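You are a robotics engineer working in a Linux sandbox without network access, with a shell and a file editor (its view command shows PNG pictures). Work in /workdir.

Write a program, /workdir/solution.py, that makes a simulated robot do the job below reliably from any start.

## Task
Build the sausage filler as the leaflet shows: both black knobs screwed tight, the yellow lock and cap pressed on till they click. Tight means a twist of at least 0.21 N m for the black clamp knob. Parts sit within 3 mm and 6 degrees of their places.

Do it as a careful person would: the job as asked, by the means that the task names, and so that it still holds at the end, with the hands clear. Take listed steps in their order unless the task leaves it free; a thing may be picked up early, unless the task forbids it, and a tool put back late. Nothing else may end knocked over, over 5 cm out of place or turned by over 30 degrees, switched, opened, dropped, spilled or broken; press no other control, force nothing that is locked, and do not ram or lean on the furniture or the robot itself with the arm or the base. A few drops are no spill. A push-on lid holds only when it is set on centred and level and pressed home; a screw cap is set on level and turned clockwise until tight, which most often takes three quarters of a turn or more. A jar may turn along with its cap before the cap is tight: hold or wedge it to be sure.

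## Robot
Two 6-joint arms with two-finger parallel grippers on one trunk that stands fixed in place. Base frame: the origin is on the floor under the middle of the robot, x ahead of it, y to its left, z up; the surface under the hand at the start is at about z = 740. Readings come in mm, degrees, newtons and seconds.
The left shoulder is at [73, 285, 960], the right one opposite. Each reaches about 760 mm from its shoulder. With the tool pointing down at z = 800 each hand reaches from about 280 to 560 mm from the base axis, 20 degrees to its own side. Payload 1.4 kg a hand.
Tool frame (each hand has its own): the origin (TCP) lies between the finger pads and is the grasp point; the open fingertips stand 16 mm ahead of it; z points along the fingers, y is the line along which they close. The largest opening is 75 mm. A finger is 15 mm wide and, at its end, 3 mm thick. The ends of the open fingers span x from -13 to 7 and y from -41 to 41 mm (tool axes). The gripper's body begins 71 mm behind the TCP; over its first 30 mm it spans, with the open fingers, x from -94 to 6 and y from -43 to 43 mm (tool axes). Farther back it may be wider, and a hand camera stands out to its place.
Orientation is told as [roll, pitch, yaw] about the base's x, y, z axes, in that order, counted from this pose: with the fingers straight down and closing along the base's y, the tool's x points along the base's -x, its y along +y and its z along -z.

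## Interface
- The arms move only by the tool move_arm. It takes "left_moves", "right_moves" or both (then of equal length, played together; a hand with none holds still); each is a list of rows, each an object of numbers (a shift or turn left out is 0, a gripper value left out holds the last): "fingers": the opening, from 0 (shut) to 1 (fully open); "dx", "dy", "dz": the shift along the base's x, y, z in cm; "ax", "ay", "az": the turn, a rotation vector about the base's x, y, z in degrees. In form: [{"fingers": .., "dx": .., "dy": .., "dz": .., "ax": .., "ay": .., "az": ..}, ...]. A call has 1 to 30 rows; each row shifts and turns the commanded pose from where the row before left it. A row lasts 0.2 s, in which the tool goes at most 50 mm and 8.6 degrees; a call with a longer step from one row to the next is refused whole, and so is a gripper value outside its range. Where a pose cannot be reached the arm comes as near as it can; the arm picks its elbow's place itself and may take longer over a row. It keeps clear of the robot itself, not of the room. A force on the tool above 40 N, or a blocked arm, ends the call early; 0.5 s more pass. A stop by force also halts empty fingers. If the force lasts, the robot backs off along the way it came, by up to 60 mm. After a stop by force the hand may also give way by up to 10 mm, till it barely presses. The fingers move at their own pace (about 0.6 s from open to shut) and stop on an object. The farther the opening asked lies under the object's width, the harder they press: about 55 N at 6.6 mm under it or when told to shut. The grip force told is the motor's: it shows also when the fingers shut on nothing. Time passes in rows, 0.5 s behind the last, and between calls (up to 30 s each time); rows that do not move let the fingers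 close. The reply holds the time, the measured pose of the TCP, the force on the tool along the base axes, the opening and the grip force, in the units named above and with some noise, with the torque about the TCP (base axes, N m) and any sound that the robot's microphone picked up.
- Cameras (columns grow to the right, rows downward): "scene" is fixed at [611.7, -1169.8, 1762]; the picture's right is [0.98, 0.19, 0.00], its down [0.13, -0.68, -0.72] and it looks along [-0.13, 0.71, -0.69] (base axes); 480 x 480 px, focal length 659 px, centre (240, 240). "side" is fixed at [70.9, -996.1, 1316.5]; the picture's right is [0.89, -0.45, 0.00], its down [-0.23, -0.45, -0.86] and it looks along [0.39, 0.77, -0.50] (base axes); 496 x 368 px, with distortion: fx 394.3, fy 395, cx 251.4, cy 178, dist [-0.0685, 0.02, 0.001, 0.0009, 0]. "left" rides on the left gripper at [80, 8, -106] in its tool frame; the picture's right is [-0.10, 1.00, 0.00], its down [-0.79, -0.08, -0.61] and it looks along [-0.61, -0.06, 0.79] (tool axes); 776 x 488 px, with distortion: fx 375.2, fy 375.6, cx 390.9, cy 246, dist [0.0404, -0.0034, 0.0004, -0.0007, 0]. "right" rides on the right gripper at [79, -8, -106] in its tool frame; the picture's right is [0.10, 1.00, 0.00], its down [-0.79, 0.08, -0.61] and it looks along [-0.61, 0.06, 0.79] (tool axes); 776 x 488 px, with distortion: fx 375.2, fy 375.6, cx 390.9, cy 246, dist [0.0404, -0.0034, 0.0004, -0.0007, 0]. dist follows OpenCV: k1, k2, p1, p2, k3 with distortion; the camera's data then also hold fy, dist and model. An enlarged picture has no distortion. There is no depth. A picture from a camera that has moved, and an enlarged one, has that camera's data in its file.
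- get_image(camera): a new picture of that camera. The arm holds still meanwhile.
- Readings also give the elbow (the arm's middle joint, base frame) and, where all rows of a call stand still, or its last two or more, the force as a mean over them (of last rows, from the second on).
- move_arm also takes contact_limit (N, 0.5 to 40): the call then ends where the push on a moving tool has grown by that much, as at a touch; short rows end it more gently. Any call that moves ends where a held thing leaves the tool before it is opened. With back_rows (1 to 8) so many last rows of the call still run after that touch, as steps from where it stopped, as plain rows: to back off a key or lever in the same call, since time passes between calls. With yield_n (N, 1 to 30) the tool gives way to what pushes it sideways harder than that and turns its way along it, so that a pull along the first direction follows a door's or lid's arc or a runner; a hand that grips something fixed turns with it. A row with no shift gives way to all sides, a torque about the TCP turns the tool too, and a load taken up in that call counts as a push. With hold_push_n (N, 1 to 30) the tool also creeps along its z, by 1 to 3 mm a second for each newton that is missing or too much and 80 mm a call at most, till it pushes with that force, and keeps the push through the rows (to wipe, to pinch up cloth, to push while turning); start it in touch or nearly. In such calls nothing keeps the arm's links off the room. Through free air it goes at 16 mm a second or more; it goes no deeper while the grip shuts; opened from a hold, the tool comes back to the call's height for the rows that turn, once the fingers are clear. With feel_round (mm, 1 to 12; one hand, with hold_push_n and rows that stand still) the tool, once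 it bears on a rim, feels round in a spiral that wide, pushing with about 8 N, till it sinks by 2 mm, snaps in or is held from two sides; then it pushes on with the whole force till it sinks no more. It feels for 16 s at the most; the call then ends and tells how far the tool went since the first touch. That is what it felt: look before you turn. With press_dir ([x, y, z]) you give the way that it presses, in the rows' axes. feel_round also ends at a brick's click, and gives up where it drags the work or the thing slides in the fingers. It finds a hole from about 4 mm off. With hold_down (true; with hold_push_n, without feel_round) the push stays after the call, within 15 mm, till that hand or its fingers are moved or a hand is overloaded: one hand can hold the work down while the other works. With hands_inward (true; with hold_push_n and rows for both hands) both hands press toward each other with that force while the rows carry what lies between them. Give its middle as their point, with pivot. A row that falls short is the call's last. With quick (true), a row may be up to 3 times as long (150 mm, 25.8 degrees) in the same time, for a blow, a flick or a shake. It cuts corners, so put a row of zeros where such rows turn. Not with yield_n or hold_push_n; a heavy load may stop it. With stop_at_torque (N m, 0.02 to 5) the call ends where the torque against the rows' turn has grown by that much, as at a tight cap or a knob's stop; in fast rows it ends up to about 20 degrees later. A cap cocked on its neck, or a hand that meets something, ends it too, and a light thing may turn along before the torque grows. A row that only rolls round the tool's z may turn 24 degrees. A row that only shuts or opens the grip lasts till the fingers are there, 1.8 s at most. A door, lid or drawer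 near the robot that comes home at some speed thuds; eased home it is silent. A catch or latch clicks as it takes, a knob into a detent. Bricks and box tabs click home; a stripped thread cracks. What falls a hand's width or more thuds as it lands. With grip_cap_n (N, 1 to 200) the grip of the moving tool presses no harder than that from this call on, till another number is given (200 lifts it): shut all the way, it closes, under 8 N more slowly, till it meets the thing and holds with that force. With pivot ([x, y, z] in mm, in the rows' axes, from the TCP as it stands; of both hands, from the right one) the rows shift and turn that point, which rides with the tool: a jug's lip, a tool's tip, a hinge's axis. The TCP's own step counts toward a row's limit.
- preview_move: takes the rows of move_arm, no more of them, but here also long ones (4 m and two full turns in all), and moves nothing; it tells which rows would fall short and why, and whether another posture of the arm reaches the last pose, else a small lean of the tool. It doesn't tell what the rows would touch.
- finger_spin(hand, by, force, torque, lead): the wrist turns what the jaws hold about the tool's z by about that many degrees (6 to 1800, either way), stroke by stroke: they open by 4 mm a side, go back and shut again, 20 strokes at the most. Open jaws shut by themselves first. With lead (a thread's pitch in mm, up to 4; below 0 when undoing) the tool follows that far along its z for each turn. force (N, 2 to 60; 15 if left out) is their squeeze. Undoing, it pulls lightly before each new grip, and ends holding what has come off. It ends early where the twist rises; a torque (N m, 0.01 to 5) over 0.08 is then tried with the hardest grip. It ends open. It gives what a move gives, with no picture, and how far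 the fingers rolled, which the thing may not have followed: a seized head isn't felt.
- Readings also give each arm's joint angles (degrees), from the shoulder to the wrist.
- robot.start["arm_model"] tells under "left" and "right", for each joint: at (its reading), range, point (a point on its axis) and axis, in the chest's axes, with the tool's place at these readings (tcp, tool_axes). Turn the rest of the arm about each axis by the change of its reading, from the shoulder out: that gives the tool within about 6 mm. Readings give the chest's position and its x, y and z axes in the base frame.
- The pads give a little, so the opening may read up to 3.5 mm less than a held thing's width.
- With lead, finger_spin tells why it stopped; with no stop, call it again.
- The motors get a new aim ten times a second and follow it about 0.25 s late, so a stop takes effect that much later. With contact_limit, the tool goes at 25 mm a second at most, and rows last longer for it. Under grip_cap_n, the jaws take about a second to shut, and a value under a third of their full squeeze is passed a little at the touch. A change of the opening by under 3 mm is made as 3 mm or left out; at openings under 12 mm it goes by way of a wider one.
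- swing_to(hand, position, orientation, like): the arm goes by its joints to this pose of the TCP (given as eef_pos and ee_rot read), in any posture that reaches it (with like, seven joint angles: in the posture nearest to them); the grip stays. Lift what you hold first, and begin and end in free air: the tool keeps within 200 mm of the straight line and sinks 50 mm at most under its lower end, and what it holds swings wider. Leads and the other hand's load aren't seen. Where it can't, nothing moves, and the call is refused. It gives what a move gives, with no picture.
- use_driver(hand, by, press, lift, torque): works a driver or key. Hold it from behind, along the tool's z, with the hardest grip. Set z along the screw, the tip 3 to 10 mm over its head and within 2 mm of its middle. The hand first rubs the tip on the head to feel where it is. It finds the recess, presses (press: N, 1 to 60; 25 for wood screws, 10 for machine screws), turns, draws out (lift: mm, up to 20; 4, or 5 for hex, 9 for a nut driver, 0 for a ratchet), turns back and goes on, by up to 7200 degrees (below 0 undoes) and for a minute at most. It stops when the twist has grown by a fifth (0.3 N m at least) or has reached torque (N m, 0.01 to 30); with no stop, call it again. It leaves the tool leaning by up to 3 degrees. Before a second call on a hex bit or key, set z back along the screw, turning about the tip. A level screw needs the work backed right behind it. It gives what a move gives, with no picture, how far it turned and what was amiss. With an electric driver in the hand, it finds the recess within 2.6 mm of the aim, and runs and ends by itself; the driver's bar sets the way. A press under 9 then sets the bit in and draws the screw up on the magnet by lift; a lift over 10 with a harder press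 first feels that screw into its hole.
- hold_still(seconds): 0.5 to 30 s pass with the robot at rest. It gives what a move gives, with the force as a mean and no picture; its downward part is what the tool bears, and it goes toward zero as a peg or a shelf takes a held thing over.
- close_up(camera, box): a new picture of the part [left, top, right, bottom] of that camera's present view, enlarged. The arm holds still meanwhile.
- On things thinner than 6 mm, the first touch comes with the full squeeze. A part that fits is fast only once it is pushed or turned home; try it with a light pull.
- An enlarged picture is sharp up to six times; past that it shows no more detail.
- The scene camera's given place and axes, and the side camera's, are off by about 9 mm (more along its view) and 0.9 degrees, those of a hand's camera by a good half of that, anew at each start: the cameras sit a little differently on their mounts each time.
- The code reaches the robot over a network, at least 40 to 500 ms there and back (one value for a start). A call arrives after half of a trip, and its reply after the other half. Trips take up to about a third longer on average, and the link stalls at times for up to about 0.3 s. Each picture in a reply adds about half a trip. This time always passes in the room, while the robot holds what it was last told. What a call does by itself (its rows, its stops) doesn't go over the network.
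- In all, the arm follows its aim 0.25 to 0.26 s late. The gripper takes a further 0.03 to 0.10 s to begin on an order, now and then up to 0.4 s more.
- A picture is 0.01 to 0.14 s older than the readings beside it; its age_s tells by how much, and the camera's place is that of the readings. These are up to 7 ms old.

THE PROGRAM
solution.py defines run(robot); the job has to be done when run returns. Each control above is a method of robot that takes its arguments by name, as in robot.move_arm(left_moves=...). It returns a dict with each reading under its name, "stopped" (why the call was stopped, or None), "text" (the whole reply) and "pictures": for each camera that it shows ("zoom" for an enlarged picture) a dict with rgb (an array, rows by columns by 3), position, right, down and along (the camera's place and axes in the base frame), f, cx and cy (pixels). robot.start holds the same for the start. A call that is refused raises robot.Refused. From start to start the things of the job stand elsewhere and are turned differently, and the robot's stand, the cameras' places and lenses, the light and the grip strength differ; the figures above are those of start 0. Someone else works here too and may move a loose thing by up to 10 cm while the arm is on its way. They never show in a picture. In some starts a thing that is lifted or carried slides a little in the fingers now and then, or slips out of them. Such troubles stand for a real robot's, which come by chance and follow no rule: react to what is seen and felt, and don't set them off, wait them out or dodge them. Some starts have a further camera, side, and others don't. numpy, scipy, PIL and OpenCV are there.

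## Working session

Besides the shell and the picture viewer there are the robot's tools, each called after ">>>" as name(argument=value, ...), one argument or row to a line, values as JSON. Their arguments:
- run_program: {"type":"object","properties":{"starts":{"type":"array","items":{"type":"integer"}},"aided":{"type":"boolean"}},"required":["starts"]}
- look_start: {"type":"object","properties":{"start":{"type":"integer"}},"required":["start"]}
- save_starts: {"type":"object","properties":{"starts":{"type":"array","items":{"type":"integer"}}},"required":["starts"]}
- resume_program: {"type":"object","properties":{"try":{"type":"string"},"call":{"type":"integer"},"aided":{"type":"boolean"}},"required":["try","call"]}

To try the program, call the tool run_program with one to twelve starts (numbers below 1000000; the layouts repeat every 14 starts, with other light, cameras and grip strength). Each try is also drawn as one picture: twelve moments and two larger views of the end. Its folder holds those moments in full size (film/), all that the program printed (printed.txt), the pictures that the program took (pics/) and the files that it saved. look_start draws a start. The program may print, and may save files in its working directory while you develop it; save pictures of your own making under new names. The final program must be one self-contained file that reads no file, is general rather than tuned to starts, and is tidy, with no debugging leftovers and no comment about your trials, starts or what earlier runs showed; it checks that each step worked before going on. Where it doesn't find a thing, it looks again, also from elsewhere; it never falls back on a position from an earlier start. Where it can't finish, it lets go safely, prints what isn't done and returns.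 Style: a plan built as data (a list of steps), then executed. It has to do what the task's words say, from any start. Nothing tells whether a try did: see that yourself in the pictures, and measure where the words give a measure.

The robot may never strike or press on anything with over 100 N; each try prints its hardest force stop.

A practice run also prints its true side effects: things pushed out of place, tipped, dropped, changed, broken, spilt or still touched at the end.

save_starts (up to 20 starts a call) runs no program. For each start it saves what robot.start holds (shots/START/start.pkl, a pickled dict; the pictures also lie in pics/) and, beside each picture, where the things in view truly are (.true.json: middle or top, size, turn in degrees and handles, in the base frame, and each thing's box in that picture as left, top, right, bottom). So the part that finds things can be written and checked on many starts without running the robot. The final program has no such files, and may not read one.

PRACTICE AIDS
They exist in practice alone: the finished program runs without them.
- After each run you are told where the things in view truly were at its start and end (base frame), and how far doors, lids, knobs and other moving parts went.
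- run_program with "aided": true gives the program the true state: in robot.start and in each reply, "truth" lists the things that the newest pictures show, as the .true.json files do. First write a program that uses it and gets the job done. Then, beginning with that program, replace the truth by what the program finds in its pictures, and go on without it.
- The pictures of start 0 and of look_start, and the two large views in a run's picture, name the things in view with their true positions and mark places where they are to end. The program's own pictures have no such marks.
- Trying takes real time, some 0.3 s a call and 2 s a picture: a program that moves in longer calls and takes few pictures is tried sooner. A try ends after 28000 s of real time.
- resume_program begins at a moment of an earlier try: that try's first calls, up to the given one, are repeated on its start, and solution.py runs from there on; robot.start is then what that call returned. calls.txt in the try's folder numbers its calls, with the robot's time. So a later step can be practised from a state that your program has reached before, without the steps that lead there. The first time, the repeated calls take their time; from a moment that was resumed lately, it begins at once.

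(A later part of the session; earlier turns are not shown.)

```bash
cd /workdir; cat src/e_arm.py src/i_rig.py
```

```text
# ---------------------------------------------------------------- the arms

SHOULDER = np.array([60.0, 300.0, 960.0])
REACH_OUT, UPPER_ARM, FOREARM, WRIST, ELBOW_BEND = 20.0, 264.0, 252.2, 74.1, 13.76
TOOL = np.array([44.0, 0.0, 166.2])
LOWEST = np.array([-148.0, -88.0, 2.0, -88.0, 2.0, -118.0])
HIGHEST = np.array([173.0, 118.0, 175.0, 88.0, 178.0, 118.0])
PLAY = np.array([0.3, 0.5, 0.5, 0.5, 0.58, 0.58])
USUAL_LAG = np.c_[PLAY, np.tile((0.055, -0.02, 0), (6, 1))]
NUDGES = np.vstack([np.zeros(6), 0.01 * np.eye(6)])
STIFFNESS = np.array([40.0, 45.0, 55.0, 10.0, 10.0, 9.0])
BACKLASH = np.array([0.16, 0.07, 0.02, 0.02, 0.05, 0.06])
OTHER_FINGER = np.diag([1.0, -1.0, 1.0, 1.0])
WIDEST = 75.0


def turns(axis, angles):
    i, j = ((1, 2), (2, 0), (0, 1))[axis]
    angles = np.radians(angles)
    out = np.zeros(np.shape(angles) + (3, 3))
    out[..., axis, axis] = 1
    out[..., i, i] = out[..., j, j] = np.cos(angles)
    out[..., j, i] = np.sin(angles)
    out[..., i, j] = -out[..., j, i]
    return out


def chain(side, joints):
    """The tool's poses, and the places of the shoulder, the elbow, the two wrist joints and the wrist's motor."""
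    q = np.moveaxis(np.asarray(joints, float), -1, 0)
    swing = turns(2, -side * q[0])
    shoulder = SHOULDER * (1, side, 1) + REACH_OUT * swing[..., 0]
    elbow = shoulder + UPPER_ARM * (swing @ turns(1, q[1]))[..., 2]
    wrist = elbow + FOREARM * (swing @ turns(1, q[1] + q[2] - ELBOW_BEND))[..., 2]
    pitch = swing @ turns(1, q[1] + q[2] + q[3])
    knuckle = wrist + WRIST * pitch[..., 2]
    tool = np.zeros(q.shape[1:] + (4, 4))
    tool[..., :3, :3] = pitch @ turns(0, side * (90 - q[4])) @ turns(2, -side * q[5])
    tool[..., :3, 3] = knuckle + tool[..., :3, :3] @ TOOL
    tool[..., 3, 3] = 1
    return tool, np.stack([shoulder, elbow, wrist, knuckle, knuckle - 58 * pitch[..., 0]], -2)


def solve(side, tools):
    """The joint angles that give the tool's poses; NaN where they are out of reach."""
    tools = np.asarray(tools, float)
    knuckle = tools[..., :3, 3] - tools[..., :3, :3] @ TOOL - SHOULDER * (1, side, 1)
    swing = np.degrees(np.arctan2(knuckle[..., 1], knuckle[..., 0]))
    rest = turns(2, -swing) @ tools[..., :3, :3]
    pitch = np.degrees(np.arctan2(rest[..., 0, 2], rest[..., 2, 2])) % 360
    rest = turns(1, -pitch) @ rest
    sway = np.degrees(np.arctan2(-rest[..., 1, 2], rest[..., 2, 2]))
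    spin = np.degrees(np.arctan2(-rest[..., 0, 1], rest[..., 0, 0]))
    out = np.hypot(knuckle[..., 0], knuckle[..., 1]) - REACH_OUT - WRIST * np.sin(np.radians(pitch))
    up = knuckle[..., 2] - WRIST * np.cos(np.radians(pitch))
    cosine = (out ** 2 + up ** 2 - UPPER_ARM ** 2 - FOREARM ** 2) / (2 * UPPER_ARM * FOREARM)
    bend = np.arccos(np.where(np.abs(cosine) <= 1, cosine, np.nan))
    lift = np.degrees(np.arctan2(out, up) - np.arctan2(FOREARM * np.sin(bend), UPPER_ARM + FOREARM * np.cos(bend)))
    elbow = np.degrees(bend) + ELBOW_BEND
    return np.stack([-side * swing, lift, elbow, pitch - lift - elbow, 90 - side * sway, -side * spin], -1)


def headroom(joints):
    """How many degrees the joints keep from their limits and from a stretched elbow."""
    lowest = np.maximum(LOWEST, (-80, -88, ELBOW_BEND + 8, -88, 12, -118))
    highest = np.minimum(HIGHEST, (100, 118, 175, 88, 168, 118))
    return np.nan_to_num(np.minimum(joints - lowest, highest - joints).min(-1), nan=-90)


def hand_points():
    """Points of one finger, its pad on y = 0, and of the rest of the hand, in the tool's axes."""
    finger = [(x, y, z) for z in spaced(-62, 16)
              for x in spaced(np.interp(z, (-52, -41, 16), (-96, -59, -5)), 6.5, 8)
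              for y in (0, np.interp(z, (-54, -11, 15), (25.5, 7.7, 3.1)))]
    return np.array(finger), np.vstack([solid.skin(14) for solid in HOUSING.solids])


FINGER_POINTS, HOUSING_POINTS = hand_points()


def hand_skin(opening):
    finger = FINGER_POINTS + (0, opening / 2, 0)
    return np.vstack([finger, finger * (1, -1, 1), HOUSING_POINTS])


class Arm:
    """What is known of one arm. Its joints' readings are off by the offsets and lag behind their aim."""

    def __init__(self, name, start):
        self.name, self.side = name, 1 if name == "left" else -1
        self.shoulder = SHOULDER * (1, self.side, 1)
        self.offsets, self.root = np.zeros(6), np.eye(4)
        self.lag, self.doubt = USUAL_LAG.copy(), np.tile(np.diag([0.15, 0.025, 0.025, 0.15]) ** 2, (6, 1, 1))
        self.held = self.grip = self.aim = self.push = None
        self.read(start, True)
        picture = start["pictures"][name]
        self.mount = self.seen_mount = self.told_mount = inverse(chain(self.side, self.reading)[0]) @ camera_pose(picture)
        self.lens = picture["f"], np.array([picture["cx"], picture["cy"]]), np.array(picture["rgb"].shape[1::-1], float)

    def read(self, reply, reset):
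        rotation = Rotation.from_euler("xyz", reply[self.name + "_ee_rot"], degrees=True).as_matrix()
        self.reading = np.delete(np.array(reply[self.name + "_joint angles"], float), 2)
        self.opening = float(reply[self.name + "_gripper_width"])
        self.force = np.array(reply[self.name + "_force"], float)
        self.torque = np.array(reply[self.name + "_ft_torque"], float)
        self.locate(pose(rotation, reply[self.name + "_eef_pos"]) @ FINGERS_DOWN, reset)

    def locate(self, told_tool, reset=False):
        reading = solve(self.side, told_tool)
        if np.isfinite(reading).all():
            self.reading = reading
        if reset:
            self.aim, self.push, self.astray = self.reading.copy(), np.zeros(6), True
        self.sensed = self.reading + BACKLASH * np.clip((self.reading - self.aim + self.push) / (0.8 * PLAY), -1, 1)
        if self.held is not None:
            self.held.at = self.tool @ self.grip

    def hold(self, part, at):
        """Takes the part to be in the fingers at that pose, turned about a round part's axis as before."""
        if part.kind.symmetry is ROUND:
            at = at @ turn("z", bearing((inverse(at) @ part.at)[:, 0]))
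        self.held, self.grip, part.at = part, inverse(self.tool) @ at, at

    @property
    def joints(self):
        return self.sensed + self.offsets

    @property
    def tool(self):
        return self.tools(self.joints)

    def tools(self, joints):
        return self.root @ chain(self.side, joints)[0]

    def solve(self, tools):
        return solve(self.side, inverse(self.root) @ tools)

    def posture(self, swing, radius, tilt, twist=0.0, height=990.0):
        """The joints for a hand in the arm's own plane, turned about its axis by the twist."""
        spot = self.shoulder * (1, 1, 0) + carry(turn("z", swing), (radius, 0, height))
        return solve(self.side, hand_at(spot, swing, tilt) @ turn("z", -twist))

    def hand(self):
        """The fingers and the palm as bodies."""
        tool, gap = self.tool, shift(0, self.opening / 2)
        return [Body(BLADE, tool @ gap), Body(BLADE, tool @ OTHER_FINGER @ gap), Body(PALM, tool)]

    def view(self, picture):
        view = View(picture, Body(None, self.tool @ self.mount))
        view.screen(self.hand())
        return view

    def rates(self, joints, point):
        """How a point given in the tool's axes moves with each joint, in mm a degree."""
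        moved = self.tools(joints[..., None, :] + NUDGES)
        places = moved[..., :3, :3] @ point + moved[..., :3, 3]
        return (places[..., 1:, :] - places[..., :1, :]) / 0.01

    def give(self, joints, force, point=(0, 0, 0)):
        """How far the aim must lie beyond the joints for the tool to push with that force."""
        torques = (self.rates(joints, np.array(point, float)) @ np.asarray(force, float)[..., None])[..., 0]
        return torques * np.degrees(1) ** 2 / 1000 / STIFFNESS

    def aims(self, path, force=(0, 0, 0)):
        """The aims that draw the joints along a path in spite of their friction, their load and a force to exert."""
        pushes = self.give(path, force, (0, 0, 0) if self.held is None else self.grip[:3, 3])
        if self.held is not None:
            pushes += self.give(path, self.held.kind.weight * UP, carry(self.grip, self.held.kind.centre))
        pushes = self.push + np.minimum(np.arange(1, len(path) + 1) / min(len(path), 3), 1)[:, None] * (pushes - self.push)
        moves = np.diff(np.vstack([self.joints, path]), axis=0)
        down, up = ((self.lag_terms(path, way) * self.lag).sum(-1) + way * BACKLASH for way in (-1, 1))
        lead = (self.aim - self.push + self.offsets - self.joints).clip(down[0] - 0.2, up[0] + 0.2)
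        done, out = np.zeros(6), []
        for k, move in enumerate(moves):
            done = np.where(done * move < 0, 0, done) + move
            lead = np.where(done > 0.08, up[k], np.where(done < -0.08, down[k], lead))
            out.append(path[k] - self.offsets + lead)
        self.driven, self.push = np.sign(done) * (np.abs(done) > 0.08), pushes[-1]
        return np.array(out) + pushes

    def lag_terms(self, joints, way):
        """What a joint's lag is made of when it is driven that way: friction, friction under load, sag and bias."""
        tools, places = chain(self.side, joints[..., None, :] + NUDGES)
        energy = places[..., 2] @ (0, 9, 9, 3.5, 0) + 10 * (tools[..., 2, :] @ (-44, 0, -110, 1))
        load = (energy[..., :1] - energy[..., 1:]) / 0.01 * np.degrees(1) ** 2 / 1000 / STIFFNESS
        return np.stack(np.broadcast_arrays(way, way * np.abs(load), load, 1), -1)

    def learn(self):
        """Learns from what the joints that were just driven through free air fell short by."""
        terms = self.lag_terms(self.joints, self.driven)
        usual, bound = (terms * USUAL_LAG).sum(1), 0.55 + 0.05 * np.abs(terms[:, 2])
        short = np.clip(self.aim - self.push - self.reading, usual - bound, usual + bound)
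        for k in np.flatnonzero(self.driven):
            spread = self.doubt[k] @ terms[k]
            gain = spread / (terms[k] @ spread + 0.2 ** 2)
            self.lag[k] += gain * (short[k] - terms[k] @ self.lag[k])
            self.doubt[k] += np.diag([0.05, 0, 0, 0.06]) ** 2 - np.outer(gain, spread)

    def rows(self, aims):
        """The rows that lead through these aims, split where a step would be too long."""
        rows, tools = [], chain(self.side, np.vstack([self.aim, aims]))[0]
        for a, b in zip(tools, tools[1:]):
            step = between(a, b) * (0.1, 0.1, 0.1, 1, 1, 1)
            count = int(max(norm(step[:3]) / 4.9, norm(step[3:]) / 8.5)) + 1
            rows += [dict(zip(("dx", "dy", "dz", "ax", "ay", "az"), (step / count).tolist()))] * count
        return rows


def paced(side, paths, pace):
    """Spreads joint paths of equal length over rows, with a soft start and end; pace is in mm a row."""
    costs = []
    for arm_side, path in zip(side, paths):
        tools = chain(arm_side, path)[0]
        steps = np.array([between(a, b) for a, b in zip(tools, tools[1:])])
        costs += [np.linalg.norm(steps[:, :3], axis=1), 6.5 * np.linalg.norm(steps[:, 3:], axis=1),
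                  5.0 * np.abs(np.diff(path, axis=0)).max(1)]
    covered = np.r_[0, np.cumsum(np.max(costs, 0) + 1e-9)]
    count = int(np.ceil(covered[-1] / pace))
    speeds = np.r_[0.35, 0.7, np.ones(count - 2), 0.7, 0.35] if count > 2 else np.ones(max(count, 1))
    marks = np.cumsum(speeds) / speeds.sum() * covered[-1]
    return [np.stack([np.interp(marks, covered, column) for column in path.T], 1) for path in paths]


def joined(*corners):
    """A fine path through joint angles."""
    parts = [np.linspace(a, b, int(np.abs(b - a).max() / 2) + 2)[1:] for a, b in zip(corners, corners[1:])]
    return np.vstack([corners[0], *parts])


# ---------------------------------------------------------------- the robot's controls

class Rig:
    """The robot with both arms, driven by joint paths."""

    def __init__(self, robot):
        self.robot = robot
        self.arms = [Arm(name, robot.start) for name in ("left", "right")]
        self.clicked = False

    def other(self, arm):
        return self.arms[arm is self.arms[0]]

    def call(self, control, moving, **arguments):
        """Runs a control and takes in its readings. Tells whether it ran to its end."""
        reply = getattr(self.robot, control)(**arguments)
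        ended = not reply["stopped"] and not re.search("commanded pose is now|out of reach", reply["text"])
        for arm in self.arms:
            arm.read(reply, arm in moving and not ended)
        self.clicked |= bool(re.search("heard:.*(click|snap)", reply["text"]))
        for arm in moving:
            if arm.held and "left the tool" in reply["text"]:
                raise Setback(f"the {arm.held.kind.name} has slipped from the fingers")
        return ended

    def regain(self, arm):
        """Sets the arm's aim anew: after a stop it is known only to within the joints' friction."""
        told = chain(arm.side, arm.aim)[0] @ FINGERS_DOWN
        with contextlib.suppress(self.robot.Refused):
            arm.astray = not self.call("swing_to", [arm], hand=arm.name, position=told[:3, 3].tolist(),
                                       orientation=Rotation.from_matrix(told[:3, :3]).as_euler("xyz", degrees=True).tolist(),
                                       like=np.insert(arm.aim, 2, 0).tolist())

    def send(self, aims, rest=0, **options):
        """Leads arms through their aims together and lets them rest for some rows."""
        rows = {arm: arm.rows(path) for arm, path in aims.items()}
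        count = max(map(len, rows.values())) + rest
        for arm, path in aims.items():
            rows[arm] += [{}] * (count - len(rows[arm]))
            arm.aim = path[-1]
        return all(self.call("move_arm", aims, **{arm.name + "_moves": rows[arm][k:k + 30] for arm in aims}, **options)
                   for k in range(0, count, 30))

    def follow(self, paths, pace=35.0, rest=3, free=True, force=(0, 0, 0), **options):
        """Leads arms along joint paths; free tells that they touch nothing."""
        spread = paced([arm.side for arm in paths], list(paths.values()), pace)
        ended = self.send({arm: arm.aims(path, force) for arm, path in zip(paths, spread)}, rest, **options)
        for arm in paths:
            if free and not arm.astray:
                arm.learn()
        return ended

    def swing(self, goals, rest=3):
        """Leads arms together straight to these joint angles."""
        return self.follow({arm: np.linspace(arm.joints, goal, 40) for arm, goal in goals.items()}, rest=rest)

    def fingers(self, arm, gap, **options):
        row = {"fingers": float(np.clip(gap / WIDEST, 0, 1))}
        return self.call("move_arm", [arm], **{arm.name + "_moves": [row]}, **options)

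    def picture(self, arm, points=None):
        """A picture of the hand's camera, enlarged as far as it still holds these points."""
        zoom = 1.0
        if points is not None:
            local = carry(inverse(arm.tool @ arm.mount), points)
            focal, centre, size = arm.lens
            pixels = (local[:, :2] / np.maximum(local[:, 2:], 20) * focal + centre).clip(0, size)
            zoom = min(5.0, (size / (np.ptp(pixels, axis=0) + 30)).min())
        if zoom < 1.25:
            picture = self.robot.get_image(camera=arm.name)["pictures"][arm.name]
        else:
            half = size / zoom / 2
            middle = ((pixels.min(0) + pixels.max(0)) / 2).clip(half, size - half)
            picture = self.robot.close_up(camera=arm.name, box=np.r_[middle - half, middle + half].tolist())["pictures"]["zoom"]
        arm.locate(camera_pose(picture) @ inverse(arm.told_mount))
        return picture

    def look(self, arm, points=None):
        picture = self.picture(arm, points)
        return arm.view(picture)
```

```bash
cd /workdir; sed -n 1,380p src/m_skills.py
```

```text
# ---------------------------------------------------------------- looking closely

def refit(views, body, others, reach, guesses=(), level=False):
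    """Corrects a body's pose, or one of some further guesses at it, that may be off by the reach.

    Gives the support of its edges, and their number.
    """
    view, tries = views[-1], []
    for guess in (body.at, *guesses):
        start = Body(body.shape, guess)
        ray = unit(start.middle - view.eye)
        for step in [np.zeros(3), *slide(view, start, others, reach)[:3]]:
            step = step - level * ray * step[2] * ray[2] / max(ray[2] ** 2, 0.3)
            trial = Body(body.shape, shift(*step) @ guess, body.slack)
            support, count = fit(views, [trial], others, (3, 1.5, 0.7, 0.5))[0]
            tries.append((support * count / (count + 12) - 0.006 * norm(trial.middle - body.middle), support, count, trial.at))
    _, support, count, body.at = max(tries, key=lambda item: item[0])
    return support, count


def reconciled(step, own, other):
    """Shifts of the work and of a part that may square two cameras' views, when the other sees the part off by a step.

    Each camera is least sure along its own line of sight.
    """
    across, aside = (way - other * (way @ other) for way in (step, own))
    found = [0 * step]
    for gap in (own * (across @ aside) / (aside @ aside + 0.05), step, across, across - 3.5 * other, across + 3.5 * other):
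        if all(norm(gap - old) > 1.5 for old in found):
            found.append(gap)
    return [(-gap, 0 * gap) for gap in found] + [(0 * step, step)] * (norm(step) > 1.5)


def borne_out(support, count):
    """Whether so much support of so many edges is more than chance would give."""
    return support > 0.33 + 12 / (count + 18)


def nearest_turn(kind, at, wanted):
    """Of the poses that look like this one, the one that is turned most like the wanted one."""
    if kind.symmetry is ROUND:
        return at @ turn("z", bearing((inverse(at) @ wanted)[:, 0]))
    return min(at @ kind.symmetry, key=lambda other: norm(between(other, wanted)[3:]))


def grips_well(arm, grip):
    return abs(arm.opening - grip.width + 1.5) < 4


def sits_well(offset, step):
    """Whether a part that far from its seat lies on it, or only as far over it as a later push or turn will take it."""
    return norm(offset[:2]) < 2.8 and -3 < offset[2] < step.stop + 3 and norm(offset[3:5]) < (3 if step.drop else 5.5)


def box(body, margin):
    return carry(body.at, around(body.shape.middle, (body.shape.high - body.shape.low) / 2 + margin))


# ---------------------------------------------------------------- the work

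ATTEMPTS = 6
# How a part may swing about the pads that hold it.
PIVOTS = np.array([shift(z=10) @ turn("y", swing) @ shift(z=-10) for swing in (-10, -5, 5, 10)])
# The flange's way into its slot: x, y and height from the slot's mouth, its roll, and the force on it.
SIDLE = ((6, -2.8, 6, 8, None), (6, -2.8, -3, 8, (0, 0, -0.5)), (6, 1, -3, 8, (0, 2, -1)), (-5, 1, -5, 8, (-4, 1.5, -1)),
         (-3, 0.5, -11, 5, (-2.5, 0.5, -1.5)), (0, 0, -16, 0, (0, 0, -0.5)))


class Builder:
    """Does the steps of the plan."""

    def __init__(self, robot):
        self.rig, self.scene, self.watcher, self.move = Rig(robot), None, None, None
        self.arms, self.troubled = self.rig.arms, False
        self.troubles = Setback, robot.Refused, ValueError, cv2.error

    def do(self, step):
        """Does a step; after a setback it backs out, looks round and tries again. Tells whether it is done."""
        for attempt in range(ATTEMPTS):
            try:
                self.troubled = attempt > 0
                if self.troubled:
                    self.back_out()
                    self.look_round()
                getattr(self, step.action)(step)
                return True
            except self.troubles as setback:
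                print(f"Setback: {setback}.")
        return False

    def back_out(self):
        """Lifts both hands clear, puts back what they hold and brings them to rest."""
        for arm in self.arms:
            move = self.move if arm.held else None
            if move and not grips_well(arm, move.grip):
                arm.held = None
            self.rig.follow({arm: np.array([arm.joints] * 2)}, free=False)
            if not arm.held and arm.opening > 4:
                self.rig.fingers(arm, freed(move.grip) if move else arm.opening + 8)
            self.rise(arm, 130 if arm.held else np.clip(TABLE + 290 - arm.tool[2, 3], 0, 60))
        if any(arm.held for arm in self.arms):
            self.move.grip.cost += 1
            self.lay_down(replace(self.move, goal=self.move.source), self.move.grip.approach)
        self.rest()

    def rest(self, step=None):
        """Brings both hands up and away from the work."""
        arm = self.rig.other(self.watcher or self.arms[0])
        if self.scene:
            self.travel(arm, rest_posture(arm))

    def give_up(self):
        """Puts down what the hands hold and brings them clear, as far as that can be done."""
        for _ in range(3):
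            with contextlib.suppress(*self.troubles):
                return self.back_out()

    # ---- getting about

    def drive(self, arm, goal):
        """Brings an arm to these joint angles round all that is in its way. Tells whether there is such a way."""
        for margin, pace in ((16, 26 if arm.held else 34), (4, 14)):
            way = route(arm, goal, [*self.scene.obstacles(arm.held), Limb(self.rig.other(arm))], margin)
            if way and not self.rig.follow({arm: joined(*way)}, pace):
                raise Setback(f"the {arm.name} hand was stopped on its way")
            if way:
                if arm.astray:
                    self.rig.regain(arm)
                return True
        return False

    def retire(self, arm):
        return np.abs(arm.joints - rest_posture(arm)).max() < 5 or self.drive(arm, rest_posture(arm))

    def travel(self, arm, goal):
        """Brings an arm to these joint angles, the other one out of its way first."""
        other, self.watcher = self.rig.other(arm), None
        if not self.retire(other) and not (self.retire(arm) and self.retire(other)):
            raise Setback(f"there is no free way for the {other.name} hand")
        if np.abs(arm.joints - goal).max() > 0.5 and not self.drive(arm, goal):
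            if not (self.retire(arm) and self.drive(arm, goal)):
                raise Setback(f"there is no free way for the {arm.name} hand")

    def spread(self, arm, gap):
        """Sets the gap of the empty fingers, after drawing back if they lack the room."""
        if abs(gap - arm.opening) > 3:
            if min(clearance(arm, arm.joints, opening, self.scene.obstacles())[0]
                   for opening in np.linspace(arm.opening, gap, 8)) < 8:
                self.travel(arm, rest_posture(arm))
            self.rig.fingers(arm, gap)

    def glide(self, arm, tool, pace=10.0, **options):
        """Moves the tool along a straight line. Tells whether the move ran to its end."""
        path = straight(arm, arm.tool, tool)
        if headroom(path).min() < -1.5:
            raise Setback(f"the {arm.name} hand cannot reach there")
        return self.rig.follow({arm: path}, pace, **options)

    def rise(self, arm, height, pace=10.0):
        """Moves the tool straight up, or down, as far as the arm allows."""
        path = arm.solve(np.array([shift(z=z) @ arm.tool for z in np.linspace(0, height, int(abs(height) / 5) + 2)]))
        path = path[np.minimum.accumulate(headroom(path)) > min(headroom(path[0]) - 0.5, 1)]
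        return len(path) < 2 or self.rig.follow({arm: path}, pace, free=False)

    def settle(self, arm, tool, point, tolerance, tries=6, free=True):
        """Corrects the joints' stick and slip till a point of the tool would meet its goal by the shoulder's lift alone.

        The wrist, whose steps are the finest, stands in for the other joints where it can.
        """
        for _ in range(tries):
            rates, wanted = arm.rates(arm.joints, point), arm.solve(tool) - arm.joints
            if not np.isfinite(wanted).all():
                raise Setback(f"the {arm.name} hand cannot reach there")
            for idle in ([0, 2, 5], [0, 2], [0], [2], []):
                moves = wanted.copy()
                moves[idle] = 0
                moves[[1, 3, 4]] += np.linalg.solve(rates[[1, 3, 4]].T, (wanted - moves) @ rates)
                twist = between(arm.tools(arm.joints + moves), tool)[3:]
                if norm(twist[:2]) < 1.2 and abs(twist[2]) < 0.8:
                    break
            moves[1] *= abs(moves[1] * rates[1, 2]) > 1.8
            if not moves[[0, 1, 2, 5]].any() and norm(moves @ rates) < tolerance:
                return
            if not self.rig.follow({arm: arm.joints + [0 * moves, moves]}, 5, free=free) or norm(arm.force) > 25:
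                raise Setback(f"the {arm.name} hand meets something")

    def dipped(self, arm, joints, point, depth):
        """The joints after the shoulder alone has lowered a point of the tool by that much."""
        return joints - (0, depth / arm.rates(joints, point)[1, 2], 0, 0, 0, 0)

    # ---- seeing

    def survey(self, step):
        """Learns the arms' errors and finds all things."""
        for arm in self.arms:
            if arm.opening < WIDEST - 3:
                self.rig.fingers(arm, WIDEST)
        measure_cameras(self.rig)
        shots = sweep(self.rig)
        scene = Scene(calibrate_on_base(self.rig, spot_base(shots)[:2, 3]))
        scene.take_in(shots)
        self.scene = scene

    def look_round(self):
        """Finds the base and the loose parts anew."""
        scene = self.scene
        if scene:
            for arm in self.arms:
                self.spread(arm, 0)
            top = max(body.skin[:, 2].max() for body in (scene.base, *scene.parts))
            shots = sweep(self.rig, CHANCE.uniform(-10, 10), top + 47)
            scene.move_base(spot_base(shots, scene.work().shape))
            scene.take_in(shots)

    def overlook(self, arm):
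        """Finds the base anew from above, near where it is taken to be."""
        middle = carry(self.scene.base.at, (0, 0, 50))
        choices = vantages(arm, middle, (280, 450), (-15, 35))
        choices = choices[arm.tools(choices)[:, 2, 3] > 1000]
        for goal in choices[np.argsort(strain(arm, choices))[:30:10]]:
            self.travel(arm, goal)
            view = self.rig.look(arm)
            support, camera = sight_base(view, middle[:2])
            if support > 0.7 and norm(between(view.camera.at @ inverse(camera), self.scene.base.at)[3:]) < 90:
                return self.scene.move_base(levelled(view.camera.at @ inverse(camera)))
        raise Setback("the base is not where it was")

    def sight(self, arm, part, reach):
        """Corrects a lying part's pose by a close view. Tells whether it is there."""
        view = self.rig.look(arm, box(part, reach))
        ray = unit(part.middle - view.eye)
        unsure = reach > 10 and ray[2] > -0.6 and part.kind is not PISTON
        guesses = [shift(*away * ray[:2]) @ part.at for away in (-14, -7, 7, 14) if unsure]
        if part.kind is LOCK and reach > 10:
            guesses += [at @ shift(z=20) @ turn("y", 180) for at in (part.at, *guesses)]
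        seen, others = Body(part.shape, part.at, (4, 4, 2, 0.06, 0.06, 8)), self.scene.bodies(part)
        support, count = refit([view], seen, others, reach, guesses, True)
        if part.kind is WASHER and on_map(self.scene.wood, seen.skin).any():
            tipped = Body(part.shape, seen.at, (3, 3, 1.5, 5, 5, 1))
            leaning_poses = [shift(*seen.at[:2, 3], TABLE + 4.2) @ spin @ turn("x", 21) for spin in spins(8)]
            better = refit([view], tipped, others, 5, leaning_poses, True)
            if better[0] > support + 0.05 and lean(tipped.at) > 8:
                support, count = better
                seen.at = part.stance = nearest_turn(WASHER, tipped.at, part.at)
        found = borne_out(support, count)
        if found:
            part.at = seen.at
        if found and part.kind is PISTON:
            self.sight_square(arm, part)
        return found

    def sight_square(self, arm, piston):
        """Corrects the piston's turn by a close look at its spindle's square end."""
        view = self.rig.look(arm, carry(piston.at, around((0, 0, 165), (12, 12, 18))))
        tries = [Body(SPINDLE_END, piston.at @ turn("z", spin), (2, 2, 2, 0.1, 0.1, 5)) for spin in range(-45, 45, 15)]
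        best = max(tries, key=lambda end: refit([view], end, arm.hand(), 5)[0])
        piston.at = piston.at @ turn("z", bearing((inverse(piston.at) @ best.at)[:, 0]))

    def sight_held(self, arm, reach, view=None):
        """Corrects the held part's pose in the fingers. Tells whether it was made out."""
        view, back = copy.copy(view or self.rig.look(arm, box(arm.held, reach))), inverse(arm.tool)
        view.camera = Body(None, arm.mount)
        others = [Body(body.shape, back @ body.at) for body in (*arm.hand(), *self.scene.bodies(arm.held))]
        seen = Body(arm.held.shape, arm.grip, (1.5, 0.5, 1.5, 1, 3, 1))
        found = borne_out(*refit([view], seen, others, reach, PIVOTS @ arm.grip))
        if found:
            arm.hold(arm.held, arm.tool @ seen.at)
        return found

    def sight_work(self, arm, reach=10):
        """Corrects the pose of the base and all that is built on it. Tells whether it was made out."""
        work = self.scene.work()
        support, count = refit([self.rig.look(arm)], work, [*arm.hand(), *self.scene.loose], reach)
        if support > 0.55 and count > 100:
            self.scene.move_base(work.at)
        return support > 0.55 and count > 100

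    def watch(self, arm, spot, sink):
        """Brings the other hand's camera to where it sees this hand's work, if there is such a place."""
        watcher = self.rig.other(arm)
        self.spread(watcher, 0)
        for post in watch_posts(watcher, arm, self.scene, carry(self.scene.base.at, spot), sink)[:4]:
            with contextlib.suppress(Setback):
                if self.drive(watcher, post):
                    self.watcher = watcher
                    return

    def compare(self, arm, part, spot, host=None):
        """Looks at the work and at a part by it, most closely round a spot, and corrects both poses.

        A host is a built-in part whose seat is corrected too. Tells whether all was made out.
        """
        scene, rig = self.scene, self.rig
        close = around(carry(scene.base.at, spot), np.array([1, 1, 0.5]) * min(part.shape.reach + 8, 50))
        views = [rig.look(arm), rig.look(arm, close)]
        if part is arm.held:
            self.sight_held(arm, 4, views[part.shape.reach < 50])
        work, seen = scene.work(part), Body(part.shape, part.at, (1, 1, 1, 1, 1, 1) if part is arm.held else (3, 3, 3, 3, 3, 4))
        others = [*arm.hand(), *(body for body in scene.loose if body is not part)]
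        moved = copy.copy(work)
        support, count = refit(views[:1], moved, [seen, *others], 10)
        work.at = moved.at if support > 0.62 and count > 100 else work.at
        camera, starts = Body(None, np.eye(4)), [np.zeros((2, 3))]
        if self.watcher:
            far = [rig.look(self.watcher, np.vstack([box(scene.base, 0), box(part, 0)])), rig.look(self.watcher, close)]
            moved = Body(work.shape, work.at, (5, 5, 5, 0.4, 0.4, 0.7))
            refit(far[:1], moved, [seen, *others], 16)
            camera = far[0].camera = far[1].camera = Body(None, work.at @ inverse(moved.at) @ far[0].camera.at)
            moved = Body(part.shape, seen.at, (2, 2, 2, 1, 1, 1))
            pivoted = arm.tool @ PIVOTS @ inverse(arm.tool) @ seen.at
            refit(far, moved, [work, *others], 9, pivoted if part is arm.held and part.shape.reach > 40 else ())
            views, step, camera.slack = views + far, moved.middle - seen.middle, (5, 5, 5, 0.4, 0.4, 0.4)
            seen.at = shift(*-step) @ moved.at if norm(between(seen.at, moved.at)[3:5]) > 2.5 else seen.at
            starts = reconciled(step, *(unit(close.mean(0) - view.eye) for view in views[::2]))
        poses, tries = (work.at, camera.at, seen.at), []
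        for of_work, of_part in starts:
            work.at, camera.at, seen.at = (shift(*step) @ at for step, at in zip((of_work, of_work, of_part), poses))
            supports = fit(views, [work, seen], others, (2.5, 1.2, 0.6))
            tries.append((supports[0][0] + supports[1][0], supports, work.at, seen.at, camera.at))
        _, supports, work.at, seen.at, camera.at = max(tries, key=lambda item: item[0])
        if supports[0][0] < 0.58 or not all(borne_out(*support) for support in supports):
            return False
        if host:
            upright = work.at @ nudged(host.place, between(host.place, host.seat) * (0, 0, 0, 0, 0, 1))
            work.shape, moved = scene.work(host).shape, Body(host.shape, upright, (0.4, 0.4, 0.3, 0.2, 0.2, 3))
            if borne_out(*fit(views, [work, seen, moved], others, (2, 1, 0.5))[2]):
                host.seat = inverse(work.at) @ moved.at
        scene.move_base(work.at)
        if part is arm.held:
            arm.hold(part, seen.at)
        else:
            part.at = nearest_turn(part.kind, seen.at, part.at)
        return True

    # ---- taking and setting down

    def take(self, part, move):
        """Picks a part up. Tells whether it lay as the move expects; if not, the move has to be planned anew."""
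        arm, grip = move.arm, move.grip
        self.move, part.at, part.stance = move, move.source, move.source
        self.spread(arm, grip.opening)
        grip.cost += 1
        self.travel(arm, arm.solve(shift(z=HOVER) @ part.at @ grip.approach))
        grip.cost -= 1
        if not self.sight(arm, part, 16):
            raise Setback(f"the {part.kind.name} is not where it was")
        change = between(move.source, part.at)
        if norm(change[:3]) > 12 or norm(change[3:]) > 7:
            part.lay(part.at)
            return False
        grip.cost += 1
        self.glide(arm, shift(z=16) @ part.at @ grip.approach)
        self.sight(arm, part, 5)
        self.grasp(arm, part, grip, HOVER)
        grip.cost -= 1
        return True

    def grasp(self, arm, part, grip, height):
        """Comes down on a part from just above it, shuts the fingers and lifts it by that height."""
        tool = part.at @ grip.approach
        self.settle(arm, shift(z=16) @ tool, np.zeros(3), 2.0, 2)
        self.glide(arm, tool, 6)
        self.settle(arm, tool, np.zeros(3), 2.2, 3)
        self.rig.fingers(arm, 0)
        if not grips_well(arm, grip):
            raise Setback(f"the fingers missed the {part.kind.name}")
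        held = inverse(arm.tool) @ tool @ inverse(grip.tool)
        arm.hold(part, arm.tool @ nudged(held, between(held, inverse(grip.tool)) * (0, 1, 0, 1, 0, 1)))
        self.rise(arm, height)
        if not self.sight_held(arm, 6) or not grips_well(arm, grip):
            raise Setback(f"the {part.kind.name} is not in the fingers")

    def let_go(self, arm, grip, height):
        arm.held = None
        self.glide(arm, arm.tool, free=False)
        self.rig.fingers(arm, freed(grip))
        self.rise(arm, height)
```

```bash
cd /workdir; sed -n 381,744p src/m_skills.py; cat src/n_plan.py
```

```text
    def lay_down(self, move, hold):
        """Sets the held part down at the move's goal, with the tool at that pose on it."""
        arm, part, self.move = move.arm, move.arm.held, move
        self.travel(arm, arm.solve(shift(z=HOVER) @ move.goal @ hold))
        self.rise(arm, carry(move.goal, part.shape.skin)[:, 2].min() - 2 - part.skin[:, 2].min(), 6)
        self.let_go(arm, move.grip, HOVER)
        part.stance = move.goal
        part.lay(part.at)
        if not self.sight(arm, part, 16):
            raise Setback(f"the {part.kind.name} is not where it was laid")
        part.lay(part.at)

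    def park(self, part, taken=False, step=None, depth=2):
        """Lays a part on a free spot outside the cells that are taken, other parts out of its way first."""
        scene, stage = self.scene, staged(step or last_fitting(part.kind), self.scene.site)
        for _ in range(4):
            others = [other for other in scene.loose if other is not part]
            move = plan_parking(self.arms, scene, part, taken | scene.bench(), scene.obstacles(), stage)
            if move and self.take(part, move):
                return self.lay_down(move, move.grip.tool)
            if not move:
                move = depth and plan_parking(self.arms, scene, part, taken | scene.bench(), scene.obstacles(*others), stage)
                if not move:
                    break
                blockers, needed = in_the_way(move, HOVER, others)
                for blocker in blockers:
                    self.park(blocker, taken | needed, depth=depth - 1)
        raise Stuck(f"the {part.kind.name} cannot be moved")

    def uncover(self, kind):
        """Looks again for a part that has not been seen, then behind the larger loose parts."""
        covers = sorted(self.scene.loose, key=lambda part: -part.shape.reach)[:2]
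        for cover in (None, *covers):
            if not self.scene.lying(kind):
                if cover in self.scene.loose:
                    self.park(cover, footprint(cover, 60))
                self.rest()
                self.look_round()
        if not self.scene.lying(kind):
            raise Setback(f"the {kind.name} is not to be seen")

    def fetch(self, step):
        """Takes a part for a step in such a way that it can be built in. Gives the move."""
        scene = self.scene

        def easiest(*ignored):
            moves = [(plan_move(self.arms, part, stage.seat, stage.rise, *[scene.obstacles(part, *ignored)] * 2), part)
                     for part in scene.lying(step.kind)]
            return min(moves, key=lambda item: item[0].cost if item[0] else np.inf)

        self.uncover(step.kind)
        for _ in range(6):
            stage = staged(step, scene.base.at)
            move, part = easiest()
            if move and self.take(part, move):
                return move
            if not move:
                move, part = easiest(*scene.loose)
                others = [other for other in scene.loose if other is not part]
                blockers, needed = in_the_way(move, stage.rise, others) if move else ([], False)
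                for blocker in blockers:
                    self.park(blocker, needed)
                if not blockers:
                    self.park(part, step=step)
        raise Setback(f"the {step.kind.name} cannot be taken")

    # ---- making room for the work

    def place_base(self, step):
        """Draws the base by its rods to where the hands can do all steps well, loose parts out of its way first."""
        scene, needs = self.scene, bench_needs()
        for _ in range(5):
            hitches = ((draw, plan_hitch(self.arms, draw, scene.obstacles(scene.base, *draw.in_the_way)))
                       for draw in plan_draws(self.arms, scene, needs))
            draw = next((draw for draw, hitch in hitches if hitch), None)
            if draw is None:
                break
            scene.planned = draw.goal
            for part in draw.in_the_way:
                self.park(part, draw.swept)
            for part in crowded(self.arms, scene, scene.loose, draw.goal, 12):
                with contextlib.suppress(Stuck):
                    self.park(part, draw.swept)
            hitch = plan_hitch(self.arms, draw, scene.obstacles(scene.base))
            if hitch:
                self.pull(*hitch, draw)
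        scene.planned = None

    def clear_bench(self, step):
        """Moves away the loose parts that the growing filler would shut in."""
        for part in crowded(self.arms, self.scene, self.scene.loose, self.scene.base.at, 4):
            with contextlib.suppress(Stuck):
                self.park(part)

    def pull(self, arm, tools, draw):
        """Holds a rod and leads it across the table, with more force where the hand stays behind."""
        self.spread(arm, 34)
        self.travel(arm, arm.solve(tools[0]))
        self.glide(arm, tools[1], 8)
        self.rig.fingers(arm, 0)
        if abs(arm.opening - 2 * ROD_RADIUS + 1) > 3.5:
            raise Setback("the fingers missed the rod")
        way, force = (tools[-2] - tools[1])[:3, 3] / norm((tools[-2] - tools[1])[:3, 3]), 8.0
        for tool in (*tools[2:-1], *[tools[-2]] * 4):
            if (tools[-2] - arm.tool)[:3, 3] @ way < 4 or not self.glide(arm, tool, 7, free=False, force=force * way):
                break
            force = np.clip(force + 0.25 * (tool - arm.tool)[:3, 3] @ way, 0, 20)
        self.glide(arm, arm.tool, free=False)
        self.rig.fingers(arm, 34)
        self.scene.move_base(shift(*(arm.tool - tools[-2])[:2, 3]) @ draw.poses[-1])
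        self.glide(arm, arm.tool @ inverse(tools[-2]) @ tools[-1], 8)
        self.rise(arm, 120, 20)
        self.overlook(arm)

    # ---- fitting

    def tool_for(self, arm, seat, height):
        return self.scene.base.at @ shift(z=height) @ seat @ inverse(arm.grip)

    def offset(self, part, seat):
        """Where a part is from its seat, in the base's axes."""
        return between(seat, inverse(self.scene.base.at) @ part.at)

    def hover(self, arm, seat, entry, tolerance, free):
        """Holds a part just over an opening, such that the shoulder alone would lower it in."""
        mouth, point = arm.solve(self.tool_for(arm, seat, entry - 0.5)), arm.grip[:3, 3]
        self.settle(arm, arm.tools(self.dipped(arm, mouth, point, -4)), point, tolerance, 5 if free else 2, free)

    def dip(self, arm, seat, height):
        """Brings the held part to that height by the shoulder alone; the other joints stay stuck where they are."""
        goal = self.dipped(arm, arm.joints, arm.grip[:3, 3], self.offset(arm.held, seat)[2] - height)
        self.rig.follow({arm: np.array([arm.joints, goal])}, 2, free=False)

    def sidle(self, arm, seat, entry, attempt):
        """Sets a corner of the nozzle's flange between the slot's lips, and slides it along the back wall till it drops in.

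        Tells whether the hand has the room for that, from one side or the other.
        """
        axes, obstacles = self.scene.base.at[:3, :3], self.scene.obstacles(arm.held)
        first = np.sign((arm.shoulder - arm.held.middle) @ axes[:, 0]) * (-1) ** attempt
        for side in (first, -first):
            tools = [self.tool_for(arm, shift(side * x, y) @ seat @ turn("z", side * roll), entry + z) for x, y, z, roll, _ in SIDLE]
            joints = arm.solve(np.array(tools))
            if headroom(joints).min() > 1 and clearance(arm, joints, arm.opening, obstacles).min() > -4:
                self.glide(arm, tools[0], 4)
                self.settle(arm, tools[0], arm.grip[:3, 3], 1.0)
                for tool, (*_, push) in zip(tools[1:], SIDLE[1:]):
                    self.glide(arm, tool, 2, free=False, force=axes @ np.multiply(push, (side, 1, 1)))
                return True
        return False

    def stir(self, arm, seat):
        """Leads the held part round in a small spiral while it bears lightly on a rim."""
        ways = np.linspace(0.3, 1, 26)[:, None] * spins(9)[np.arange(26) % 9, :3, 0]
        ways[-1] = 0
        tool = self.tool_for(arm, seat, self.offset(arm.held, seat)[2] - 1)
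        path = arm.solve(np.array([shift(*1.5 * way) @ tool for way in ways]))
        self.rig.send({arm: arm.aims(path, 1.8 * ways - 2.5 * UP)}, 3)

    def engage(self, arm, seat, entry, depth, host, free):
        """Sets the held part into an opening that begins at the entry's height; tries anew where it lands on the rim.

        Gives the seat, moved to where the host has the opening.
        """
        part, spot, aim = arm.held, seat[:3, 3] + entry * UP, seat
        inside, play = max(entry - 3.5, depth + 1.5), 4 if depth < entry else 1.3
        for attempt in range(14):
            self.hover(arm, aim, entry, 2.0, free)
            if attempt % 4 == 3:
                self.watch(arm, spot, entry)
            if not self.compare(arm, part, spot, host):
                self.watch(arm, spot, entry)
                if not self.compare(arm, part, spot, host):
                    raise Setback(f"the {part.kind.name} cannot be made out over the base")
            change = host.seat @ inverse(host.place) if host else np.eye(4)
            aim = nudged(seat, (*(carry(change, spot) - spot)[:2], 0, 0, 0, bearing(change[:, 0]) * (part.kind is WHEEL)))
            if part.kind is not NOZZLE or not self.sidle(arm, aim, entry, attempt):
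                scatter = CHANCE.normal(0, min(0.12 * attempt, 0.7) * (depth < entry), 2)
                self.hover(arm, shift(*scatter) @ aim, entry, 0.6, free)
                self.dip(arm, aim, depth)
                if self.offset(part, aim)[2] > inside and depth < entry:
                    self.stir(arm, aim)
                if self.offset(part, aim)[2] > inside:
                    self.dip(arm, aim, depth)
            offset = self.offset(part, aim)
            if offset[2] < inside and norm(offset[:2]) < play:
                return aim
            self.dip(arm, aim, entry + 5)
        raise Setback(f"the {part.kind.name} does not go in")

    def lower(self, arm, seat, height):
        """Slides the engaged part down to that height, a short way at a time. Tells whether it got near."""
        push, offset = 0, self.offset(arm.held, seat)
        while offset[2] > height + 2 and push < 10:
            aside, before = self.scene.base.at[:3, :2] @ offset[:2], offset[2]
            self.glide(arm, shift(*aside / 2) @ self.tool_for(arm, seat, max(height, before - 14)), 5,
                       free=False, force=-push * UP)
            offset = self.offset(arm.held, seat)
            push += 3 * (offset[2] > before - 4)
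        return offset[2] < height + 6

    def insert(self, arm, step, seat):
        """Lowers the held part from over its seat onto it. Tells whether it got there."""
        self.compare(arm, arm.held, seat[:3, 3] + step.entries[0] * UP)
        self.glide(arm, self.tool_for(arm, seat, step.entries[0] + 4), 4)
        for entry, after, host in zip(step.entries, (*step.entries[1:], None), (*step.hosts, None, None)):
            floor = after + 3 if after else step.stop + step.drop
            host = next((part for part in self.scene.built if part.kind is host), None)
            aim = self.engage(arm, seat, entry, max(entry - 6, floor), host, entry == step.entries[0])
            if not self.lower(arm, aim, floor):
                return False
        if step.kind is WHEEL:
            self.square_up(arm, seat, host)
        return True

    def square_up(self, arm, seat, piston):
        """Turns the wheel to and fro by its play on the spindle, so that both end square to the base."""
        for yaw in (6, -6, 0):
            self.glide(arm, self.tool_for(arm, seat @ turn("z", yaw), 1), 8, free=False)
        piston.seat = piston.place

    def left_at_work(self, step):
        """Looks whether a part that is missed, or was last seen there, lies at the step's seat. Gives it and a move for it."""
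        scene, stage = self.scene, staged(step, self.scene.base.at)
        near = [part for part in scene.lying(step.kind) if part.middle[2] > TABLE + 25 and scene.base.gaps(part.skin).min() < 60]
        if not self.troubled or not near and not scene.lacks(step.kind):
            return None
        scene.parts = [part for part in scene.parts if part not in near]
        part = Part(step.kind, stage.seat)
        move = plan_move(self.arms, part, stage.seat, stage.rise, *[scene.obstacles()] * 2)
        if not move:
            return None
        arm, part.at = move.arm, move.goal
        self.spread(arm, freed(move.grip))
        self.travel(arm, arm.solve(shift(z=30) @ move.goal @ move.grip.tool))
        self.watch(arm, step.seat[:3, 3] + step.entries[0] * UP, stage.rise)
        if self.inspect(arm, part, [*(other.at for other in near), move.goal, shift(z=-step.release) @ move.goal]):
            view = self.rig.look(arm)
            if judge(view, hue_mask(view, part.kind.hue), part.kind, part.at, [*arm.hand(), *scene.bodies()], 2.5)[0] > 0.4:
                scene.parts.append(part)
                return part, move
        return None

    def bring(self, step):
        """Fetches a part and holds it over its seat. Gives it and its move."""
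        move = self.fetch(step)
        arm, self.rig.clicked = move.arm, False
        self.travel(arm, arm.solve(shift(z=step.entries[0] + 14 - step.release) @ move.goal @ inverse(arm.grip)))
        self.sight_held(arm, 8)
        self.watch(arm, step.seat[:3, 3] + step.entries[0] * UP, step.entries[0] + 14)
        return arm.held, move

    def fit_part(self, step):
        """Sets a part on its seat, and mends that as long as it does not sit well."""
        part, move = self.left_at_work(step) or self.bring(step)
        arm, top = move.arm, step.entries[0] + 14
        seat = nearest_turn(step.kind, step.seat, inverse(self.scene.base.at) @ move.goal)
        for _ in range(4):
            if arm.held and not self.insert(arm, step, seat):
                self.rise(arm, top - self.offset(part, seat)[2], 6)
                continue
            if arm.held:
                self.let_go(arm, move.grip, 30)
            if not self.inspect(arm, part, [part.at, self.scene.base.at @ seat]):
                raise Setback(f"the {part.kind.name} is not to be seen on its seat")
            offset = self.offset(part, seat)
            if sits_well(offset, step):
                part.place, part.seat = seat, nudged(seat, offset * (0, 0, step.stop > 0, 0, 0, part.kind is PISTON))
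                return
            if step.kind is RING:
                arm = self.nudge(part, seat)
            else:
                self.grasp(arm, part, replace(move.grip, skew=None), top - offset[2])
        raise Setback(f"the {part.kind.name} does not sit well")

    def nudge(self, ring, seat):
        """Pushes a ring that hangs on the cup's ledge from within towards its low side. Gives the arm that did it."""
        way, floor = unit(ring.at[:3, 2] * (1, 1, 0)), carry(self.scene.base.at, seat[:3, 3])
        arm, tool = plan_press(self.arms, floor + 2 * UP + 6 * way, self.scene.obstacles(ring), 36)
        tool = shift(*-2 * UP - 6 * way) @ self.come_over(arm, tool, 36, 30)
        self.glide(arm, tool, 4, free=False, force=-1.5 * UP)
        self.glide(arm, shift(*(15 - 6 * abs(way @ tool[:3, 1])) * way) @ tool, 2, free=False, force=2 * way - 1.5 * UP)
        self.glide(arm, tool, 3, free=False)
        self.rise(arm, 45)
        self.watch(arm, seat[:3, 3], 0)
        return arm

    def inspect(self, arm, part, guesses):
        """Finds a part that was let go at the work, at one of these poses. Tells whether it was made out."""
        for part.at in guesses[::-1]:
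            spot = carry(inverse(self.scene.base.at) @ part.at, part.shape.middle)
            if self.compare(arm, part, spot + part.shape.middle[2] * (part.kind is not NOZZLE) * UP):
                return True
        return False

    # ---- pressing and screwing

    def come_over(self, arm, tool, gap, height):
        """Brings the empty hand to that height over a pose at the work. Gives that pose as the hand then sees it."""
        on_base = inverse(self.scene.base.at) @ tool
        self.spread(arm, gap)
        self.travel(arm, arm.solve(shift(z=height) @ tool))
        if not self.sight_work(arm):
            raise Setback("the base is not where it was")
        return self.scene.base.at @ on_base

    def press(self, step):
        """Presses a part home with the shut fingertips, harder and harder till it clicks."""
        part = self.scene.part_on(step.seat)
        arm, tool = plan_press(self.arms, carry(part.at, (0, 0, part.shape.high[2])), self.scene.obstacles(part))
        tool = self.come_over(arm, tool, 0, 15)
        self.settle(arm, shift(z=5) @ tool, np.array([0, 0, 16.0]), 1.0)
        self.glide(arm, shift(z=-1) @ tool, 2, free=False)
        home = shift(z=-self.offset(part, part.place)[2]) @ tool
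        for force in (8, 15, 22, 29, 36, 44):
            if self.rig.clicked or not self.glide(arm, home, 2, rest=4, free=False, force=-force * UP):
                break
        self.glide(arm, arm.tool, rest=5, free=False)
        self.rise(arm, 25)
        if not self.rig.clicked:
            raise Setback(f"the {part.kind.name} has not clicked")
        part.seat = part.place

    def tighten(self, step):
        """Screws a knob down stroke by stroke till the twist shows that it is tight."""
        scene, rig, knob = self.scene, self.rig, self.scene.part_on(step.seat)
        arm, tools = plan_strokes(self.arms, scene.base.at @ knob.place, scene.obstacles(knob))
        middle = len(tools) // 2
        tools = self.come_over(arm, tools[middle], 46, 26) @ inverse(tools[middle]) @ tools
        self.glide(arm, tools[middle], 6)

        def swing_to(last):
            first = np.argmin([norm(between(arm.tool, tool)) for tool in tools])
            passed = np.linspace(first, last, abs(last - first) + 1).astype(int)
            rig.follow({arm: np.vstack([arm.joints, arm.solve(tools[passed])])}, 48)

        for _ in range(13 * 72 // len(tools)):
            swing_to(0)
            self.settle(arm, tools[0], np.array([0, 0, 10.0]), 1.5, 3)
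            rig.fingers(arm, 0)
            if abs(arm.opening - 28.5) > 4:
                raise Setback("the fingers missed the knob")
            rig.follow({arm: arm.solve(tools[:3])}, 30, 1, free=False, force=-1.5 * UP)
            loose = arm.torque[2] < 0.3 and rig.follow({arm: arm.solve(tools[2:])}, 44, 1, free=False, force=-1.5 * UP,
                                                       stop_at_torque=0.22)
            tight = (not loose or arm.torque[2] > 0.3) and self.wring(arm, scene.base.at @ knob.place)
            self.glide(arm, arm.tool, free=False)
            rig.fingers(arm, 44)
            if tight:
                swing_to(middle)
                self.rise(arm, 26)
                knob.seat = knob.place
                return
        raise Setback("the knob does not get tight")

    def wring(self, arm, axis):
        """Turns on a little about an upright axis. Tells whether the twist rose to that of a tight knob."""
        start, twists = inverse(axis) @ arm.tool, []
        for angle in np.arange(2, 15, 2):
            self.rig.send({arm: arm.aims(arm.solve([axis @ turn("z", -angle) @ start]))}, 3)
            twists.append(arm.torque[2])
            if min(twists[-2:]) > 0.42:
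                break
        return np.sort(twists)[-2:].mean() > 0.33


# ---------------------------------------------------------------- the plan

@dataclass(eq=False)
class Step:
    """A step of the leaflet: a part and its seat on the base.

    Heights over the seat: where the part has to find its way into an opening (which a host may have), where it
    stops till it is pressed or screwed home, and how far it drops when the fingers cannot follow it down.
    """
    action: str
    kind: Kind = None
    seat: np.ndarray = None
    entries: tuple = ()
    hosts: tuple = ()
    stop: float = 0.0
    drop: float = 0.0

    def __str__(self):
        return self.action.replace("_", " ") + (f" ({self.kind.name})" if self.kind else "")

    @property
    def release(self):
        return max(self.stop + self.drop, 2.5)


PLAN = [
    Step("survey"),
    Step("place_base"),
    Step("clear_bench"),
    Step("fit_part", NOZZLE, NOZZLE_SEAT, (44,)),
    Step("fit_part", LOCK, LOCK_SEAT, (7,), stop=2.0),
    Step("press", LOCK, LOCK_SEAT),
    Step("fit_part", RING, shift(z=CUP_FLOOR), (15.5,), drop=15.5),
    Step("fit_part", BARREL, shift(z=CUP_FLOOR + 4), (8,)),
    Step("fit_part", PISTON, shift(z=CUP_FLOOR + 4), (110,), (BARREL,)),
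    Step("fit_part", BRIDGE, shift(z=169.2), (69, 43, 34), (PISTON, PISTON)),
    Step("fit_part", WASHER, shift(ROD_X, 0, 179), (24,)),
    Step("fit_part", WASHER, shift(-ROD_X, 0, 179), (24,)),
    Step("fit_part", KNOB, KNOB_SEATS[0], (20,), stop=8.0),
    Step("tighten", KNOB, KNOB_SEATS[0]),
    Step("fit_part", KNOB, KNOB_SEATS[1], (20,), stop=8.0),
    Step("tighten", KNOB, KNOB_SEATS[1]),
    Step("fit_part", WHEEL, shift(z=212), (26, 16), (PISTON, PISTON)),
    Step("fit_part", CAP, CAP_SEAT, (12,), (PISTON,), 3.0),
    Step("press", CAP, CAP_SEAT),
    Step("rest"),
]


def run(robot):
    builder = Builder(robot)
    for k, step in enumerate(PLAN):
        if not builder.do(step):
            builder.give_up()
            print("Not done:", ", ".join(map(str, PLAN[k:])))
            return
    print("The sausage filler is built.")
```

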